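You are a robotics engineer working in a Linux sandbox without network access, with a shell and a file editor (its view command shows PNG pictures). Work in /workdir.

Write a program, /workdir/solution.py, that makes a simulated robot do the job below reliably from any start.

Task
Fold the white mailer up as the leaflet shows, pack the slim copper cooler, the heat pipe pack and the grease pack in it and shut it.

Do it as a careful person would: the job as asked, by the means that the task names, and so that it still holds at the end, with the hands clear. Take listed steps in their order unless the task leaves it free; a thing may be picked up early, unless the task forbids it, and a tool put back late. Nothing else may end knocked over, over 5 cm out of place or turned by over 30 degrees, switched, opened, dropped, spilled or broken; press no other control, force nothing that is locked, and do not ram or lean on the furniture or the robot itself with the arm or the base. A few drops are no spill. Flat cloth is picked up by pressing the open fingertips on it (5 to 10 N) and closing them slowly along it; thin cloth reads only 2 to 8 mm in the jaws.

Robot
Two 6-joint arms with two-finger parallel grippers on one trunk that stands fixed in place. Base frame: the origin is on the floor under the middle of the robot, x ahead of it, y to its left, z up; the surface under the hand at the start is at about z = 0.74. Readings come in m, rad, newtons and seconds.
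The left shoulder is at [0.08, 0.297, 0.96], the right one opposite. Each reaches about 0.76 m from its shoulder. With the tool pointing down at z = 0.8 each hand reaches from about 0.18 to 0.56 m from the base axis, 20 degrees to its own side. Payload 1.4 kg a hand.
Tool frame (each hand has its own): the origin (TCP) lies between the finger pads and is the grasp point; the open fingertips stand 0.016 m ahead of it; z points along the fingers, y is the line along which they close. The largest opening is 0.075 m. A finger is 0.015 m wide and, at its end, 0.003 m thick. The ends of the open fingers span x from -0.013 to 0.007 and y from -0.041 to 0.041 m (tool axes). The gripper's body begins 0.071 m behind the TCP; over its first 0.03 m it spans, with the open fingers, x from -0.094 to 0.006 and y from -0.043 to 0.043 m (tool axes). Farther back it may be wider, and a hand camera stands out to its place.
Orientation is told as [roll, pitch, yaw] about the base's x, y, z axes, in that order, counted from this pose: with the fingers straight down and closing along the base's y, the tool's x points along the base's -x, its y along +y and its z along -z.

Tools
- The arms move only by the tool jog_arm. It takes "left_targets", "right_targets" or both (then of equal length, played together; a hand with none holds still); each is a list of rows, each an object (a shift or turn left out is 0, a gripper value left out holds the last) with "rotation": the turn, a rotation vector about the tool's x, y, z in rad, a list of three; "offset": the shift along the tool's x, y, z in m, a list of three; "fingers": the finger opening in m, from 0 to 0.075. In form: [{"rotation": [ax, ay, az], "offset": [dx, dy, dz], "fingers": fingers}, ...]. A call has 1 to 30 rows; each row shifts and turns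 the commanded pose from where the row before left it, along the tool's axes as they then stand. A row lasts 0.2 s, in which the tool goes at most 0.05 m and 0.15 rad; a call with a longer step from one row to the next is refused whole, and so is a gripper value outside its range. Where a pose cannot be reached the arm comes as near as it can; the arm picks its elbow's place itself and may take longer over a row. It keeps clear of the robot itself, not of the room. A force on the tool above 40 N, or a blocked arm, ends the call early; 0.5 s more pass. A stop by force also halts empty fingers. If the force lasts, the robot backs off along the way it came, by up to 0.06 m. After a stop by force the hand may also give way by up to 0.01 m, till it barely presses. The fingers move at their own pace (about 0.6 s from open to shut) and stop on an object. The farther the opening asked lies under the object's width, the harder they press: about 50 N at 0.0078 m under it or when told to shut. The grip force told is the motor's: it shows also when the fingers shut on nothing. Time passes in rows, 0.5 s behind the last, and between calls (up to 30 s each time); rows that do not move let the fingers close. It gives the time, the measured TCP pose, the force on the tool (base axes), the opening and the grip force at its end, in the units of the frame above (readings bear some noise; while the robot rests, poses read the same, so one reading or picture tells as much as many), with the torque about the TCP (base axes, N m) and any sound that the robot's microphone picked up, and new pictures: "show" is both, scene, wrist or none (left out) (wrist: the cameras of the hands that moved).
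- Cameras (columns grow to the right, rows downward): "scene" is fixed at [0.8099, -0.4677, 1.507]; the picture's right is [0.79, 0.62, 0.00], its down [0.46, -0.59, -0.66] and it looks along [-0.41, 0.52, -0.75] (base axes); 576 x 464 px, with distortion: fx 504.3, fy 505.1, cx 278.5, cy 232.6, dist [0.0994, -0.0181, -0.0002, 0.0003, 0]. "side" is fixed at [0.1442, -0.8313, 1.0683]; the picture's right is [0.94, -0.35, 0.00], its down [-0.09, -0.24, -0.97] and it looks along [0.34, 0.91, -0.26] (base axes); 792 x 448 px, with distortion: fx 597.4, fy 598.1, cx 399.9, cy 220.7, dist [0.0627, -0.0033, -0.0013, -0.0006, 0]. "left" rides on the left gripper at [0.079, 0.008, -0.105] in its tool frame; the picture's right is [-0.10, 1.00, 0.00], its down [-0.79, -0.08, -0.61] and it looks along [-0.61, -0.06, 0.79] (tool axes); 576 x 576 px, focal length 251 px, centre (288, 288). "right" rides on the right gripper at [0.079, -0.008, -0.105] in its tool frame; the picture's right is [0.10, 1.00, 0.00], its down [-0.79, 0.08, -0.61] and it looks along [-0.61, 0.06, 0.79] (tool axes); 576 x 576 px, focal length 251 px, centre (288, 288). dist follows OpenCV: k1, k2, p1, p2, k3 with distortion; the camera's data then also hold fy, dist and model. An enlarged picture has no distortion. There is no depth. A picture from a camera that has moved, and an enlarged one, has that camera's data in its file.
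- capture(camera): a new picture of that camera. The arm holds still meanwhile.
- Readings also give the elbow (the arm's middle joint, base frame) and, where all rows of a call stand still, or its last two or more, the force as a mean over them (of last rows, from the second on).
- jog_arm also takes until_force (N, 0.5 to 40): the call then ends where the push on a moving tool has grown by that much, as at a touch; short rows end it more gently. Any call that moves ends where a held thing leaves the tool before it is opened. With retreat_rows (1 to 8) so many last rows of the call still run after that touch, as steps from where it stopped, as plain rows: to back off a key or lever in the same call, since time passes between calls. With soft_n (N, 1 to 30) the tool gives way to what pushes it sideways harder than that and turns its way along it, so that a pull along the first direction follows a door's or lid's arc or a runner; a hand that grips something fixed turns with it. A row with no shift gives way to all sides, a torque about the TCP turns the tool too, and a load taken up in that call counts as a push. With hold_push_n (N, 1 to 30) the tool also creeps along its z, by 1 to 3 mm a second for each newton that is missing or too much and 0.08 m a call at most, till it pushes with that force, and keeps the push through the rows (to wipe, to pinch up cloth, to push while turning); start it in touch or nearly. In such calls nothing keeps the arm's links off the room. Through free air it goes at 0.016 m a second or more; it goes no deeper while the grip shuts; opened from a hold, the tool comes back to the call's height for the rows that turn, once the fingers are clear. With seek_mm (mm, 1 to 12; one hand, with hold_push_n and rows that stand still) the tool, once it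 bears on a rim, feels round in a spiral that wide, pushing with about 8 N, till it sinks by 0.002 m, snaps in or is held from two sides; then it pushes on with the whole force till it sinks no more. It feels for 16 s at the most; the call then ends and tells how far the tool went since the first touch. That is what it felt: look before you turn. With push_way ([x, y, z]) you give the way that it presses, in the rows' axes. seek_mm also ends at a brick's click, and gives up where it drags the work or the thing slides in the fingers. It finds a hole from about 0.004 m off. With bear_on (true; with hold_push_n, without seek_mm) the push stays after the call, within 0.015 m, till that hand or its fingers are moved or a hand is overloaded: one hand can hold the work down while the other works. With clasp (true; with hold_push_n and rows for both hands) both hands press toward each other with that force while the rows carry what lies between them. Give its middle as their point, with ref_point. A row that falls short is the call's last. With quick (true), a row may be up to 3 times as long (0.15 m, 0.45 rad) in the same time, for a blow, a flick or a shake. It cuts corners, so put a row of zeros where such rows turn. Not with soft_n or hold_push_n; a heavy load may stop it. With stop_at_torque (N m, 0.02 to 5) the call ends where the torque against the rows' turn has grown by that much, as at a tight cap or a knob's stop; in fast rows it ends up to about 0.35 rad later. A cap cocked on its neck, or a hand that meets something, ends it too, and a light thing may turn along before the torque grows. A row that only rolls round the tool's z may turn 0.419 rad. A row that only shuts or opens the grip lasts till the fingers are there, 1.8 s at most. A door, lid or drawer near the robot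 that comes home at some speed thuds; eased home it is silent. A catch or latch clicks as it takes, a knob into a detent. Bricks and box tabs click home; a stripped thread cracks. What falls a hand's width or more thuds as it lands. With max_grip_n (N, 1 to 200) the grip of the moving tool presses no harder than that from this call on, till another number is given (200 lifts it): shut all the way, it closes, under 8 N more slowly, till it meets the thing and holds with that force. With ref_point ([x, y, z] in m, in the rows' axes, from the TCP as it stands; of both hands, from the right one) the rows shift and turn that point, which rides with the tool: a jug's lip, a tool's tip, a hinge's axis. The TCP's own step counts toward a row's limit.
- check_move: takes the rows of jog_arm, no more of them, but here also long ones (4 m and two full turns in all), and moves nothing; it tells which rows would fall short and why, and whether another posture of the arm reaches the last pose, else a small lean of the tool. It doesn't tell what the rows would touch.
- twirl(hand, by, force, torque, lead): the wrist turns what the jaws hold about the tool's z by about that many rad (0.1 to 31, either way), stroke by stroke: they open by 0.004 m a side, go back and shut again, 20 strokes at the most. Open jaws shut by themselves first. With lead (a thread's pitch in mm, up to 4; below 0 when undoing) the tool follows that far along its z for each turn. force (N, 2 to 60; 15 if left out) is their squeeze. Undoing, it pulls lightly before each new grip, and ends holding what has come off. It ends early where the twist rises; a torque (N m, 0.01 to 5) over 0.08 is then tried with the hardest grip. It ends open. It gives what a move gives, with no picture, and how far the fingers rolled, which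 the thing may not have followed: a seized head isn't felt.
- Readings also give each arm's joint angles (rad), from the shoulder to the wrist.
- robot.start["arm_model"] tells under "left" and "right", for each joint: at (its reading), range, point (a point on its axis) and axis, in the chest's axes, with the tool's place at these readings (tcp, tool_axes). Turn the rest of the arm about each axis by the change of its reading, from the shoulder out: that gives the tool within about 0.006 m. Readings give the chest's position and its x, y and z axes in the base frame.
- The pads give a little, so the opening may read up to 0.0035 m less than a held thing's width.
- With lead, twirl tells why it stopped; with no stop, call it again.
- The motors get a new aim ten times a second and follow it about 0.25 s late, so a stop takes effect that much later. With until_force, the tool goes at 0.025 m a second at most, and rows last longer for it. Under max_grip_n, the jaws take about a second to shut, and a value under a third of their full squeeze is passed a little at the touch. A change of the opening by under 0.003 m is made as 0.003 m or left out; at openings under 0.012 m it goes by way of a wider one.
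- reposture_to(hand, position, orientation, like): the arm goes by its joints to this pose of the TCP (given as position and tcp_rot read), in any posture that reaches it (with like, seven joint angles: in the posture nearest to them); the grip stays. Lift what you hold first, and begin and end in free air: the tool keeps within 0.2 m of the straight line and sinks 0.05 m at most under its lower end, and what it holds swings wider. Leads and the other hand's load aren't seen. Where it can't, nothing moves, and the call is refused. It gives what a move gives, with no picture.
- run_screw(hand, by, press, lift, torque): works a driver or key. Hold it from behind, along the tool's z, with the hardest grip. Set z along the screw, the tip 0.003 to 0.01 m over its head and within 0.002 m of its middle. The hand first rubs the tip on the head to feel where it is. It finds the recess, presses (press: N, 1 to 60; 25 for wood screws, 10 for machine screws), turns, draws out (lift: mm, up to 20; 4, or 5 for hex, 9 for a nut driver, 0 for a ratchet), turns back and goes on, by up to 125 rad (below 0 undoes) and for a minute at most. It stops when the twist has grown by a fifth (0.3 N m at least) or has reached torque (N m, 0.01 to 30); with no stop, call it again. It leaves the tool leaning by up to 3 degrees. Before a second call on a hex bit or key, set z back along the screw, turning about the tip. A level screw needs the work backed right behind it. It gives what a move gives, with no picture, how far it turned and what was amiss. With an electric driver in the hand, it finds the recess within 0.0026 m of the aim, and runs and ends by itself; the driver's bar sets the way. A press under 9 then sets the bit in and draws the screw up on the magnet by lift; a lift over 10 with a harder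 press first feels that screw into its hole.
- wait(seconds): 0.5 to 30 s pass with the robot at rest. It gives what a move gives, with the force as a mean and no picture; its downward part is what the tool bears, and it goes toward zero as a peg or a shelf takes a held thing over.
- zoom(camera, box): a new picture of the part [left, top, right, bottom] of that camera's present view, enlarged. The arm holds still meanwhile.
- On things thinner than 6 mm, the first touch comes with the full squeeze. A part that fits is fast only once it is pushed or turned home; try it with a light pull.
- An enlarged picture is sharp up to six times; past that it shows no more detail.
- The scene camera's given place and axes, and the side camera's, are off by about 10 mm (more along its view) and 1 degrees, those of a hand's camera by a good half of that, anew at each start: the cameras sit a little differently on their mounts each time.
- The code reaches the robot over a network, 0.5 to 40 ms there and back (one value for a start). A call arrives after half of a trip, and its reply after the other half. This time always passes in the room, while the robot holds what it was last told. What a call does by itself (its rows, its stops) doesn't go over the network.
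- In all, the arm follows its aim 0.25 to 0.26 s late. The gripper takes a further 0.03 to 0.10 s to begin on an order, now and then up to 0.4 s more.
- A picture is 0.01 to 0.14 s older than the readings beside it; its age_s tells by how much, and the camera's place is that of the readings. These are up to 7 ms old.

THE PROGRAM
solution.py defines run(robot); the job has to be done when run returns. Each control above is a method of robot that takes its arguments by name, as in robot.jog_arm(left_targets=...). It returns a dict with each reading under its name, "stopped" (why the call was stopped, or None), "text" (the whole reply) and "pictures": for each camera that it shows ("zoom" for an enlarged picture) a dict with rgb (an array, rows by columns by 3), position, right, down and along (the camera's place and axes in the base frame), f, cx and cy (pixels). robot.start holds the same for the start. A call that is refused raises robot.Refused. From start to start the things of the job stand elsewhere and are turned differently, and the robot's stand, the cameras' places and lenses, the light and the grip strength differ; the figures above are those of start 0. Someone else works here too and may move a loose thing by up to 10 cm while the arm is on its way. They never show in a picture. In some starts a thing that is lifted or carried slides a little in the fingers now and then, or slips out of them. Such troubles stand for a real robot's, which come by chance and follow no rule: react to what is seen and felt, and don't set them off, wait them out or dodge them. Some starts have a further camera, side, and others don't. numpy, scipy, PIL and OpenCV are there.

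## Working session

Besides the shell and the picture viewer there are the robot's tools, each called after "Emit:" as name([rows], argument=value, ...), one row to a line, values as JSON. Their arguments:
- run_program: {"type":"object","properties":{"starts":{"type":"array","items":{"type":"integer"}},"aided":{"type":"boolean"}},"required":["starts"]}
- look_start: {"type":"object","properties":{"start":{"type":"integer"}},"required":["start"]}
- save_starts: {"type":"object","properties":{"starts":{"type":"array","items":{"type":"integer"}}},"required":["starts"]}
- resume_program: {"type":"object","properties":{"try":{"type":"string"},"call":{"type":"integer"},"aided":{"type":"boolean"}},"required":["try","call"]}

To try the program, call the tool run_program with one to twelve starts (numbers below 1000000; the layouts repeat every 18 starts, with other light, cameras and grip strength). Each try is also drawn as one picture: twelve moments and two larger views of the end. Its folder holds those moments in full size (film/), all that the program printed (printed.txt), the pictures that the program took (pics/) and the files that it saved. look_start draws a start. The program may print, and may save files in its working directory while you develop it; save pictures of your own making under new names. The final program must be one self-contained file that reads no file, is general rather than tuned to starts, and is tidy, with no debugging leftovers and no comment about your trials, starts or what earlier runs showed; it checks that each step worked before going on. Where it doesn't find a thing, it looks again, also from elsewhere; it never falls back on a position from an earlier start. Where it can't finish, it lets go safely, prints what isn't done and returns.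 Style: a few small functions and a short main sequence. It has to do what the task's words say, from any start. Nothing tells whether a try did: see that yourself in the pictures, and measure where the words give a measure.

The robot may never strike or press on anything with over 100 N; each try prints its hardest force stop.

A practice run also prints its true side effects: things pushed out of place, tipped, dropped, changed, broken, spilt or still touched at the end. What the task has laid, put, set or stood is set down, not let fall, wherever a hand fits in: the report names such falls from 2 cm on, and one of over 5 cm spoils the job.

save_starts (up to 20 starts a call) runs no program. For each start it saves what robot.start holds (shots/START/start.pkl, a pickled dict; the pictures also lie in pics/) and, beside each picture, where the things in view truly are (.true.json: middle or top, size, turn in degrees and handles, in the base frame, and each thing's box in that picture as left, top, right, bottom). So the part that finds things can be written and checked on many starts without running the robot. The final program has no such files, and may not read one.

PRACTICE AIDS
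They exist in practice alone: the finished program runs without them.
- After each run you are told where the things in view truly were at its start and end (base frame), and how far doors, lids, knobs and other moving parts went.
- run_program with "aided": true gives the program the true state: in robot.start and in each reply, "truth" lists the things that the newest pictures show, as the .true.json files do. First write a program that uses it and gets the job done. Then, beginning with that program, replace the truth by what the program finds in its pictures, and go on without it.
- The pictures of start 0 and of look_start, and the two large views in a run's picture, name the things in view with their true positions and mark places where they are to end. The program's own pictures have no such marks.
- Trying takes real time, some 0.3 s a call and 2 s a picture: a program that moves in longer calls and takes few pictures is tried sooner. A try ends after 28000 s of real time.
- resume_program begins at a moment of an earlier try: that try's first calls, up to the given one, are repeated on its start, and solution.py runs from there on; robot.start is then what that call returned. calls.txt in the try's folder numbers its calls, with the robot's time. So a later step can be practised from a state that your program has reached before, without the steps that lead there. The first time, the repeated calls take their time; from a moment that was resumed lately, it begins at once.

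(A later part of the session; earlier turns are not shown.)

```bash
cd /workdir; ls; ls dev | head -100; wc -l dev/final.py; ls runs | tail -20
```

```text
dev
pics
runs
shots
solution.py
start0
__pycache__
an_cal.py
an_cal2.py
an_cal3.py
blank.py
cal.pkl
cal4.pkl
cal4.py
core.py
ctl.py
devh.py
dv.py
ed.py
ex1.py
ex2.py
ffk.py
final.py
final_half.py
fk.py
fsol.sh
fx.py
geo.py
gshape.py
house.py
items.pkl
items.py
job.py
kin.py
lib0.py
main.py
marks
mont.py
o.sh
old
pl1.py
plan.py
poses.pkl
pre.txt
pre2.txt
rect.py
see.py
show.sh
sm.sh
sol.sh
st.sh
steps.py
stiff.py
su.py
survey0.py
t1.py
t2.py
t3.py
t4.py
t_cal.py
t_cmp.py
t_e.py
t_it.py
t_it2.py
t_loc.py
t_map.py
t_plan.py
t_prep.py
t_scan.py
t_tip.py
top.py
top2.py
1607 dev/final.py
096_start4
096_start7
096_start9
097_start4
098_start12
099_start12
100_start4
101_start3
102_start11
103_start10
103_start12
103_start13
103_start14
103_start17
103_start5
104_start10
105_start10
106_start10
107_start14
108_start14
```

```bash
cd /workdir; sed -n 1,560p dev/final.py
```

```text
"""Folds the white mailer, packs the cooler, the heat pipe pack and the grease pack in it and shuts it.

Lengths are in mm, forces in N, folds and leans in degrees. The table frame has x to the robot's right, y ahead of it
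and z above the table top. The mailer's frame lies under the middle of its base, with y toward the lid. A place is
(x, y, turn in rad). Hands, and the sides of the mailer, are numbered 1 (right) and -1 (left).
"""
from collections import namedtuple
from contextlib import suppress
from functools import partial
from itertools import pairwise, product

import cv2
import numpy as np
from scipy.spatial.transform import Rotation

X, Y, UP = np.eye(3)
HANDS = (1, -1)
FROM_BASE = np.array([-Y, X, UP])
TABLE_HEIGHT = 740


class Trouble(Exception):
    """A step did not work out."""


# ---------------------------------------------------------------------------------------------------------- geometry

def sin(degrees):
    return np.sin(np.radians(degrees))


def cos(degrees):
    return np.cos(np.radians(degrees))


def length(vectors):
    return np.linalg.norm(vectors, axis=-1)


def unit(vector):
    return np.array(vector, float) / length(vector)


def wrapped(angle):
    return (angle + np.pi) % (2 * np.pi) - np.pi


def turn(vector):
    return cv2.Rodrigues(np.array(vector, float))[0]


def turn_of(matrix):
    return Rotation.from_matrix(matrix).as_rotvec()


def from_base(points):
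    return np.array(points) @ FROM_BASE.T * 1e3 - TABLE_HEIGHT * UP


def posed(points, place):
    return points @ turn(place[2] * UP).T + [place[0], place[1], 0]


def gap(points, others):
    return length(points[:, None, :2] - others[:, :2]).min()


def legs(stops, stride):
    """For each leg from one stop to the next, evenly spaced values that end at that stop."""
    return [np.linspace(a, b, 2 + int(abs(np.subtract(b, a)).max() / stride))[1:] for a, b in pairwise(stops)]


def grid(centre, half, cell, z=0):
    spans = [middle + np.arange(-reach, reach + cell / 2, cell) for middle, reach in zip(centre, half)]
    return np.stack(np.meshgrid(*spans, [z], indexing='ij'), -1)[:, :, 0].astype(float)


# -------------------------------------------------------------------------------------------------------- the mailer

Panel = namedtuple('Panel', 'parent hinge out outline')


def make_panels():
    """The panels of the flat blank, each with the panel it hangs on, a point of that crease and the way out of it."""
    def whole(half):
        return half + [(-x, y) for x, y in half[::-1] if x]

    front = [(90.5, -56.5), (90.5, -124), (10.5, -124), (9.1, -118.7), (5.3, -114.9), (0, -113.5)]
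    flap = [(77.7, 234), (77.7, 274), (75, 284.5), (67.3, 292.3), (56.7, 295.3)]
    ear = [(90, 59.5), (139, 59.5), (142.7, 63), (142.7, 105.7), (117.5, 119.7), (90, 122)]
    inner = [(168.2, 53.5), (234.5, 50.5), (234.5, 40), (238, 38), (238, 21), (234.5, 19)]
    wing = [(82, 125.5), (91, 128), (101, 133), (111.5, 141), (124, 153), (141, 173), (141, 206.5), (82.7, 227)]
    panels = {'base': Panel(None, (0, 0), (0, 1), whole([(93.3, -56.5), (93.3, 56.5)])),
              'front': Panel('base', (0, -56.5), (0, -1), whole(front)),
              'back': Panel('base', (0, 56.5), (0, 1), whole([(90.5, 56.5), (90.5, 124.5)])),
              'lid': Panel('back', (0, 124.5), (0, 1), whole([(82.7, 124.5), (82.7, 234)])),
              'flap': Panel('lid', (0, 234), (0, 1), whole(flap))}
    for side in HANDS:
        for name, parent, outline in (
                ('front ear', 'front', [(x, -y) for x, y in ear]),
                ('back ear', 'back', ear),
                ('outer', 'base', [(93.3, -57.8), (161.3, -57.8), (161.3, 57.8), (93.3, 57.8)]),
                ('top', ('outer', side), [(161.3, -53.7), (168.2, -53.5), (168.2, 53.5), (161.3, 53.7)]),
                ('inner', ('top', side), [(x, -y) for x, y in inner] + inner[::-1]),
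                ('wing', 'lid', wing)):
            outline = [(side * x, y) for x, y in outline]
            panels[name, side] = Panel(parent, (outline[0][0], 0), (side, 0), outline)
    return panels


def make_panel_map():
    """The panel's number at each mm of the flat blank."""
    numbers = np.full((440, 490), -1, np.int32)
    for number, panel in enumerate(PANELS.values()):
        cv2.fillPoly(numbers, [np.round(panel.outline + MAP_ORIGIN).astype(np.int32)], number)
    return numbers


def make_edges():
    """Points along all edges of the flat blank: their panels, the points and the edges' directions."""
    rows = []
    for number, panel in enumerate(PANELS.values()):
        for a, b in zip(np.array(panel.outline), np.roll(panel.outline, -1, 0)):
            count = int(length(b - a) / 7)
            rows += [[number, *(a + (b - a) * (i + .5) / count), 0, *unit(b - a), 0] for i in range(count)]
    rows = np.array(rows)
    return rows[:, 0].astype(int), rows[:, 1:4], rows[:, 4:]


CARD = 3
MAP_ORIGIN = np.array([245, 135])
PANELS = make_panels()
NAMES = list(PANELS)
PANEL_MAP = make_panel_map()
EDGE_PANEL, EDGE_POINT, EDGE_WAY = make_edges()


def panel_at(points):
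    column, row = [np.clip(points[..., i] + MAP_ORIGIN[i] + .5, 0, PANEL_MAP.shape[1 - i] - 1) for i in (0, 1)]
    return PANEL_MAP[row.astype(int), column.astype(int)]


class Mailer:
    """Where the mailer is and how far each crease is folded; mailer[name] is a panel's fold."""

    def __init__(self):
        self.place = np.array([0, 400, 0.])
        self.folds = np.zeros(len(NAMES))
        self.doubts = np.array([.7 * (name != 'base') for name in NAMES])

    def __getitem__(self, name):
        return self.folds[NAMES.index(name)]

    def __setitem__(self, name, fold):
        self.folds[NAMES.index(name)], self.doubts[NAMES.index(name)] = fold, 6

    def lock(self, *names):
        for name in names:
            self[name] = 90
            self.doubts[NAMES.index(name)] = 1

    def frames(self):
        """For each panel, the rotation and shift from the flat blank to the table frame."""
        frames = {'base': (turn(self.place[2] * UP), np.r_[self.place[:2], 0])}
        for (name, panel), fold in list(zip(PANELS.items(), self.folds))[1:]:
            axes, origin = frames[panel.parent]
            hinge = np.r_[panel.hinge, CARD / 2]
            bend = turn(np.radians(fold) * np.array([panel.out[1], -panel.out[0], 0]))
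            frames[name] = axes @ bend, origin + axes @ (hinge - bend @ hinge)
        return [np.array(part) for part in zip(*frames.values())]

    def folded(self, points, panels):
        axes, origins = self.frames()
        return np.einsum('nij,nj->ni', axes[panels], points) + origins[panels]

    def hit(self, eye, rays):
        """Which of the rays from the eye meet a panel."""
        met = np.zeros(rays.shape[:-1], bool)
        for number, (axes, origin) in enumerate(zip(*self.frames())):
            start, ways = (eye - origin) @ axes, rays @ axes
            reach = (CARD * (start[2] > CARD / 2) - start[2]) / (ways[..., 2:] + 1e-12)
            met |= (reach[..., 0] > 0) & (panel_at(start + reach * ways) == number)
        return met


# ---------------------------------------------------------------------------------------------------------- the arms

JOINTS = [0, 1, 3, 4, 5, 6]
DEAD_BAND = np.radians([.35, 1.3, .9, 1.2, 1.1, 1.0])
STIFFNESS = np.array([80, 70, 70, 23, 16.5, 20]) * 1e3
LIMIT_MARGINS = np.radians([3, 3, 3, 7, 5, 4])[:, None] * [1, -1]
WRIST_SAG = 7.5e-5 * np.array([0, 0, 0, 1, 1, 0])
REACH_SLACK = 20
GRIPPER_MIDDLE = np.array([-44, 0, -90])
# The errors of an arm: its joints' zeros, its base's shift and tilt, its camera's shift and turn.
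ERROR_SPREAD = np.r_[np.radians([1, 1, 1, 4, 2, 2]), 15, 15, 15, .01, .01, 8, 8, 8, .02, .02, .02]

# A pose puts the fingertip that is `finger` off the tool's middle at the point, pushing there with the force.
Pose = namedtuple('Pose', 'point axes grip finger force', defaults=(0, 0, np.zeros(3)))
Waypoint = namedtuple('Waypoint', 'joints bend grip')


def tool_axes(wrist, camera):
    """The tool's axes with the wrist and the hand's camera toward these directions."""
    z = -unit(wrist)
    x = unit(camera - z * (z @ camera))
    return np.stack([x, np.cross(z, x), z], 1)


def astride(out, camera, lean, tilt=0):
    """Tool axes with the jaws along `out`, the wrist tilted to the camera's side and then leaning outward."""
    return turn(np.radians(lean) * np.cross(UP, out)) @ tool_axes(UP * cos(tilt) + camera * sin(tilt), camera)


def fingertip(finger):
    return np.array([1, finger, 16.])


def outer_finger(axes, out, grip):
    return np.sign(axes[:, 1] @ out) * grip / 2


def raised(pose, z):
    return pose._replace(point=np.r_[pose.point[:2], z], force=np.zeros(3))


def shifted(pose, by):
    return pose._replace(point=pose.point + by, force=np.zeros(3))


def drawn_back(pose, by):
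    return shifted(pose, -by * pose.axes[:, 2])


def gripping(pose, grip):
    return pose._replace(grip=grip)


def pushing(pose, force):
    return pose._replace(force=force)


class Arm:
    """One arm: its kinematics, its last readings, where it should be (goal) and what its motors are told (aim)."""

    def __init__(self, name, start):
        model, chest, picture = start['arm_model'][name], np.array(start['chest position']), start['pictures'][name]
        self.name = name
        self.home = np.array(model['at'])[JOINTS]
        self.limits = np.array(model['range'])[JOINTS] + LIMIT_MARGINS
        self.pivots = from_base(np.array(model['point'])[JOINTS] + chest)
        self.spindles = np.array([FROM_BASE @ unit(axis) for axis in np.array(model['axis'])[JOINTS]])
        self.tool = from_base(model['tcp'] + chest), FROM_BASE @ turn(turn_of(np.array(model['tool_axes']).T))
        self.error = np.zeros(len(ERROR_SPREAD))
        self.read(start)
        self.relax()
        self.aim, self.grip = self.joints, self.width
        tcp, axes = self.chain(self.joints)[:2]
        camera = FROM_BASE @ np.stack([picture['right'], picture['down'], picture['along']], 1)
        self.mount = axes.T @ (from_base(picture['position']) - tcp), turn(turn_of(axes.T @ camera))

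    def read(self, reply):
        self.joints = np.array(reply[f'{self.name}_joint angles'])[JOINTS]
        self.width = reply[f'{self.name}_grip_width'] * 1e3
        self.moment = FROM_BASE @ reply[f'{self.name}_moment'] * 1e3

    def relax(self):
        self.goal, self.bend, self.lead, self.push = self.joints, np.zeros(6), np.zeros(6), np.zeros(3)

    def camera(self):
        return self.mount[0] + self.error[11:14], self.mount[1] @ turn(self.error[14:])

    def chain(self, joints):
        """The TCP, the tool's axes, and the joints' pivots and spindles, as the robot itself reckons them."""
        axes, origin, pivots, spindles = np.eye(3), np.zeros(3), [], []
        for pivot, spindle, angle in zip(self.pivots, self.spindles, joints - self.home):
            pivots.append(axes @ pivot + origin)
            spindles.append(axes @ spindle)
            bend = turn(spindle * angle)
            axes, origin = axes @ bend, origin + axes @ (pivot - bend @ pivot)
        return axes @ self.tool[0] + origin, axes @ self.tool[1], np.array(pivots), np.array(spindles)

    def levers(self, joints, point):
        """How a point of the tool moves with each joint."""
        tcp, axes, pivots, spindles = self.chain(joints)
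        return np.cross(spindles, tcp + axes @ point - pivots)

    def true(self, joints):
        """The TCP and the tool's axes as they truly stand at these joint readings."""
        sag = WRIST_SAG * (self.levers(joints, GRIPPER_MIDDLE) @ -UP)
        tcp, axes = self.chain(joints + self.error[:6] + sag)[:2]
        tilt = turn([*self.error[9:11], 0])
        return tilt @ (tcp - self.pivots[0]) + self.pivots[0] + self.error[6:9], tilt @ axes

    def solve(self, tcp, axes, joints):
        """The joints, near these, that bring the tool to the pose, and by how much they miss it."""
        for _ in range(40):
            at, facing = self.true(joints)
            miss = np.r_[tcp - at, 150 * turn_of(axes @ facing.T)]
            if miss @ miss < .002:
                break
            slopes = np.vstack([self.levers(joints, np.zeros(3)).T, 150 * self.chain(joints)[3].T])
            slopes[:, joints == np.where(miss @ slopes > 0, self.limits[:, 1], self.limits[:, 0])] = 0
            step = slopes.T @ np.linalg.solve(slopes @ slopes.T + (20 + miss @ miss / 2) * np.eye(6), miss)
            joints = np.clip(joints + step * min(1, .4 / abs(step).max()), *self.limits.T)
        return joints, length(miss)

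    def posture(self, tcp, axes):
        """As solve, for the elbow-up posture."""
        way, found = tcp - 200 * axes[:, 2] - self.pivots[0], []
        for roll in (0, 1.5, -1.5):
            found.append(self.solve(tcp, axes, np.array([np.arctan2(-way[0], way[1]), .24, 1.4, 1, 1.57, roll])))
            if found[-1][1] < .5:
                break
        return min(found, key=lambda result: result[1])

    def aims_for(self, path):
        """Aims and grips that lead the joints along the path, ahead by their dead band and their bend under load."""
        aims = []
        for joints, bend, grip in path:
            self.lead = np.clip(self.lead + (joints + bend - self.goal - self.bend) / .003, -1, 1)
            self.goal, self.bend = joints, bend
            aims.append((joints + bend + DEAD_BAND * self.lead, grip))
        return aims

    def correction(self):
        """An aim that takes the joints, stuck by friction, the rest of the way to their goal."""
        error, ahead = self.goal - self.joints, self.aim - self.joints
        onward = np.where(error * ahead > 0, self.aim + error, self.goal + .85 * DEAD_BAND * np.sign(error))
        return [(np.where(abs(error) < .0015, self.joints + .7 * ahead, onward), self.grip)]

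    def stride(self, start, end):
        """The shift and the turn, in the tool's axes, from one aim to another."""
        (tcp, axes), (to, facing) = self.chain(start)[:2], self.chain(end)[:2]
        return axes.T @ (to - tcp), turn_of(axes.T @ facing)

    def row_counts(self, aims):
        strides = [self.stride(start, end) for (start, _), (end, _) in zip([(self.aim, 0)] + aims, aims)]
        return [1 + int(max(length(shift) / 47, length(spin) / .142)) for shift, spin in strides]

    def divided(self, aims, counts):
        return [(start + (end - start) * (i + 1) / count, grip)
                for (start, _), (end, grip), count in zip([(self.aim, 0)] + aims, aims, counts) for i in range(count)]

    def rows(self, aims):
        rows = []
        for (start, before), (end, grip) in zip([(self.aim, self.grip)] + aims, aims):
            shift, spin = self.stride(start, end)
            rows.append({'offset': (shift / 1e3).tolist(), 'rotation': spin.tolist()})
            if grip != before:
                rows[-1]['fingers'] = float(np.clip(grip, 0, 75)) / 1e3
        return rows


def reached(joints, miss):
    if miss > REACH_SLACK:
        raise Trouble('a pose is out of reach')
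    return joints


class Hands:
    """Moves the two arms through poses. Poses are given in the frame at self.frame, and by hand: {hand: [poses]}."""

    def __init__(self, robot):
        self.robot = robot
        self.arms = {1: Arm('right', robot.start), -1: Arm('left', robot.start)}
        self.frame = np.zeros(3)
        self.clicks = 0

    def take(self, reply):
        for arm in self.arms.values():
            arm.read(reply)
        self.clicks += str(reply.get('heard')).count('click')
        return reply['stopped']

    def wait(self, seconds):
        self.take(self.robot.wait(seconds=seconds))

    def heading(self):
        return turn(self.frame[2] * UP)

    def here(self, hand, finger=0):
        arm = self.arms[hand]
        tcp, axes = arm.true(arm.joints)
        point = (tcp + axes @ fingertip(finger) - [*self.frame[:2], 0]) @ self.heading()
        return Pose(point, self.heading().T @ axes, arm.grip, finger)

    def target(self, pose):
        axes = self.heading() @ pose.axes
        return posed(pose.point, self.frame) - axes @ fingertip(pose.finger), axes

    def send(self, aims, **options):
        """Plays lists of aims of equal length; tells whether they ran to their end."""
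        counts = np.max([self.arms[hand].row_counts(steps) for hand, steps in aims.items()], 0)
        aims = {self.arms[hand]: self.arms[hand].divided(steps, counts) for hand, steps in aims.items()}
        for first in range(0, counts.sum(), 30):
            batch = {arm: steps[first:first + 30] for arm, steps in aims.items()}
            rows = {f'{arm.name}_targets': arm.rows(steps) for arm, steps in batch.items()}
            verdict = self.robot.check_move(**rows)['text']
            if 'every row' not in verdict:
                for arm in aims:
                    arm.relax()
                raise Trouble(verdict)
            stop = self.take(self.robot.jog_arm(**rows, **options))
            for arm, steps in batch.items():
                arm.aim, arm.grip = steps[-1]
            if stop:
                self.after_stop(stop, aims)
                return False
        return True

    def after_stop(self, stop, moving):
        """A stop leaves both arms aimed where they stand, so the resting one has to take up its push again."""
        resting = {hand: [(arm.aim, arm.grip)] for hand, arm in self.arms.items() if arm not in moving}
        for arm in self.arms.values():
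            arm.aim = arm.joints
        for arm in moving:
            arm.relax()
            arm.grip = -1
        if resting:
            self.send(resting)
        if 'left the tool' not in stop:
            raise Trouble(stop)

    def play(self, paths, settle, **options):
        count = max(map(len, paths.values())) + 1
        paths = {hand: path + path[-1:] * (count - len(path)) for hand, path in paths.items()}
        arms = {hand: self.arms[hand] for hand in paths}
        while not self.send({hand: arms[hand].aims_for(path) for hand, path in paths.items()}, **options):
            off = sum(length([step.joints - arms[hand].joints for step in path]) for hand, path in paths.items())
            paths = {hand: path[min(off.argmin() + 1, len(path) - 1):] for hand, path in paths.items()}
        for _ in range(settle):
            if any(length(arm.true(arm.joints)[0] - arm.true(arm.goal)[0]) > .8 for arm in arms.values()):
                self.send({hand: arm.correction() for hand, arm in arms.items()})

    def line(self, arm, poses, step):
        joints, (tcp, axes), path = arm.goal, arm.true(arm.goal), []
        for pose in poses:
            (to, facing), tip = self.target(pose), fingertip(pose.finger)
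            start, end, spin = tcp + axes @ tip, to + facing @ tip, turn_of(axes.T @ facing)
            push, arm.push = arm.push, self.heading() @ pose.force
            rows = max(1, length(end - start) / step, length(spin) / min(.12, step / 150),
                       length(arm.push - push) / min(6, step / 2.5))
            for share in np.linspace(0, 1, 1 + int(np.ceil(rows)))[1:]:
                now = axes @ turn(spin * share)
                joints = reached(*arm.solve(start + (end - start) * share - now @ tip, now, joints))
                bend = arm.levers(joints, tip) @ (push + (arm.push - push) * share) / STIFFNESS
                path.append(Waypoint(joints, bend, pose.grip))
            tcp, axes = to, facing
        return path

    def move(self, poses, step=20, settle=0, **options):
        """Takes the fingertips along straight lines, by so many mm a row."""
        self.play({hand: self.line(self.arms[hand], stops, step) for hand, stops in poses.items()}, settle, **options)

    def arc(self, arm, poses):
        start, path, arm.push = arm.goal, [], np.zeros(3)
        for pose in poses:
            end = reached(*arm.posture(*self.target(pose)))
            shift, spin = arm.stride(start, end)
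            rows = 1 + int(max(length(shift) / 38, length(spin) / .125, abs(end - start).max() / .13))
            path += [Waypoint(joints, np.zeros(6), pose.grip) for joints in np.linspace(start, end, rows + 1)[1:]]
            start = end
        return path

    def swing(self, poses, settle=0):
        """Takes the hands through free air by their joints."""
        self.play({hand: self.arc(self.arms[hand], stops) for hand, stops in poses.items()}, settle)

    def lacking(self, hand, pose, loose):
        """The further force that would bring the fingertip to its point, leaving out the loose direction."""
        arm, keep = self.arms[hand], np.eye(3) - np.outer(loose, loose)
        levers = arm.levers(arm.joints, fingertip(pose.finger)) @ self.heading() @ keep
        give = levers.T @ (levers / STIFFNESS[:, None]) + 1.5 * np.eye(3)
        return np.linalg.solve(give, keep @ (pose.point - self.here(hand, pose.finger).point))

    def track(self, stages, step=10, gain=.9, loose=np.zeros(3), most_lag=np.inf):
        """Moves through stages of poses under load, making up for what the joints give; returns the added forces."""
        extra = {hand: np.zeros(3) for hand in HANDS}
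        for stage in stages:
            self.move({hand: [pose._replace(force=pose.force + extra[hand]) for pose in poses]
                       for hand, poses in stage.items()}, step)
            for hand, poses in stage.items():
                if length(self.here(hand, poses[-1].finger).point - poses[-1].point) > most_lag:
                    raise Trouble('the hand is held up')
                lack = self.lacking(hand, poses[-1], UP if poses[-1].force[2] <= -8 else loose)
                extra[hand] = np.clip(extra[hand] + gain * lack, -8, 8)
        return extra


# ------------------------------------------------------------------------------------------------------------ seeing

CELL = 4
GRID = grid((0, 448), (660, 448), CELL)
SLIP_SPREAD = np.r_[[.7] * 3, [.003] * 3]
OPEN_TIPS = np.array([[5.5, -39, 15.5], [5.5, 39, 15.5]])


def sample(image, pixels):
    values = cv2.remap(image, pixels.astype('f4').reshape(len(pixels), -1, 2), None, cv2.INTER_LINEAR)
    return values.reshape(pixels.shape[:-1] + image.shape[2:])


def cells(points):
    index = np.round((points[..., :2] - GRID[0, 0, :2]) / CELL).astype(int)
    return np.clip(index, 0, np.array(GRID.shape[:2]) - 1)


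class View:
    """A picture of a hand's camera. `card` runs from -1 on the green mat to 1 on card; `clear` is 0 on the gripper."""

    def __init__(self, arm, picture):
        self.arm, self.joints, self.slip = arm, arm.joints, np.zeros(6)
        self.focal, self.centre = picture['f'], np.array([picture['cx'], picture['cy']]) - .5
        self.rgb = cv2.GaussianBlur(picture['rgb'].astype('f4'), (0, 0), .6)
        self.pale, bright = self.rgb.min(2), self.rgb.max(2)
        logs = np.log(cv2.GaussianBlur(self.rgb, (0, 0), .8) + 4)
        hue = logs[..., [0, 2]] - logs[..., 1:2]
        green, lit = -hue.mean(2), bright > 55
        on_mat = lit & (green > .07)
        mat = np.median(hue[on_mat], 0) if on_mat.mean() > .02 else np.array([-.25, -.1])
        level = -mat.mean()
        self.hue = (hue - mat).astype('f4')
        self.card = (np.clip((.012 + .42 * level - green) / (.2 * level), -1, 1) * lit).astype('f4')
        self.clear = cv2.erode((cv2.blur(bright, (5, 5)) > 75).astype('f4'), np.ones((5, 5)))
        self.clear[:235], self.clear[400:] = 1, 0

    def pose(self):
        (tcp, axes), (eye, facing) = self.arm.true(self.joints), self.arm.camera()
        return tcp + axes @ eye + self.slip[:3], axes @ facing @ turn(self.slip[3:])

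    def pixels(self, points, pose=None):
        eye, facing = pose or self.pose()
        ways = (points - eye) @ facing
        return self.centre + self.focal * ways[..., :2] / np.maximum(ways[..., 2:], 1e-3)

    def rays(self, pixels):
        eye, facing = self.pose()
        return eye, np.concatenate([(pixels - self.centre) / self.focal, np.ones_like(pixels[..., :1])], -1) @ facing.T

    def silhouette(self, mailer, reach):
        """The model's edge points that lie against the background: points, panels, pixels and outward normals."""
        axes, origins = mailer.frames()
        faces_up = np.einsum('ni,ni->n', self.pose()[0] - origins, axes[:, :, 2]) > CARD / 2
        points = EDGE_POINT + CARD * UP * faces_up[EDGE_PANEL, None]
        pixels = self.pixels(mailer.folded(points, EDGE_PANEL))
        normals = (self.pixels(mailer.folded(points + EDGE_WAY, EDGE_PANEL)) - pixels)[:, ::-1] * [1, -1]
        normals /= length(normals)[:, None] + 1e-9
        probes = np.array([-reach / 2 - 5, -3, 3, reach / 2 + 5])
        well_behind, behind, ahead, well_ahead = mailer.hit(
            *self.rays(pixels[:, None] + probes[:, None] * normals[:, None])).T
        normals[ahead] *= -1
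        free = (behind & ~ahead & ~well_ahead) | (ahead & ~behind & ~well_behind)
        free &= (abs(pixels - self.centre) < self.centre - 5).all(1)
        return points[free], EDGE_PANEL[free], pixels[free], normals[free]

    def outline(self, mailer, reach):
        """Pairs the silhouette with card-to-mat edges within reach; gives the function for their misses in pixels."""
        points, panels, pixels, normals = self.silhouette(mailer, reach)
        if not len(points):
```

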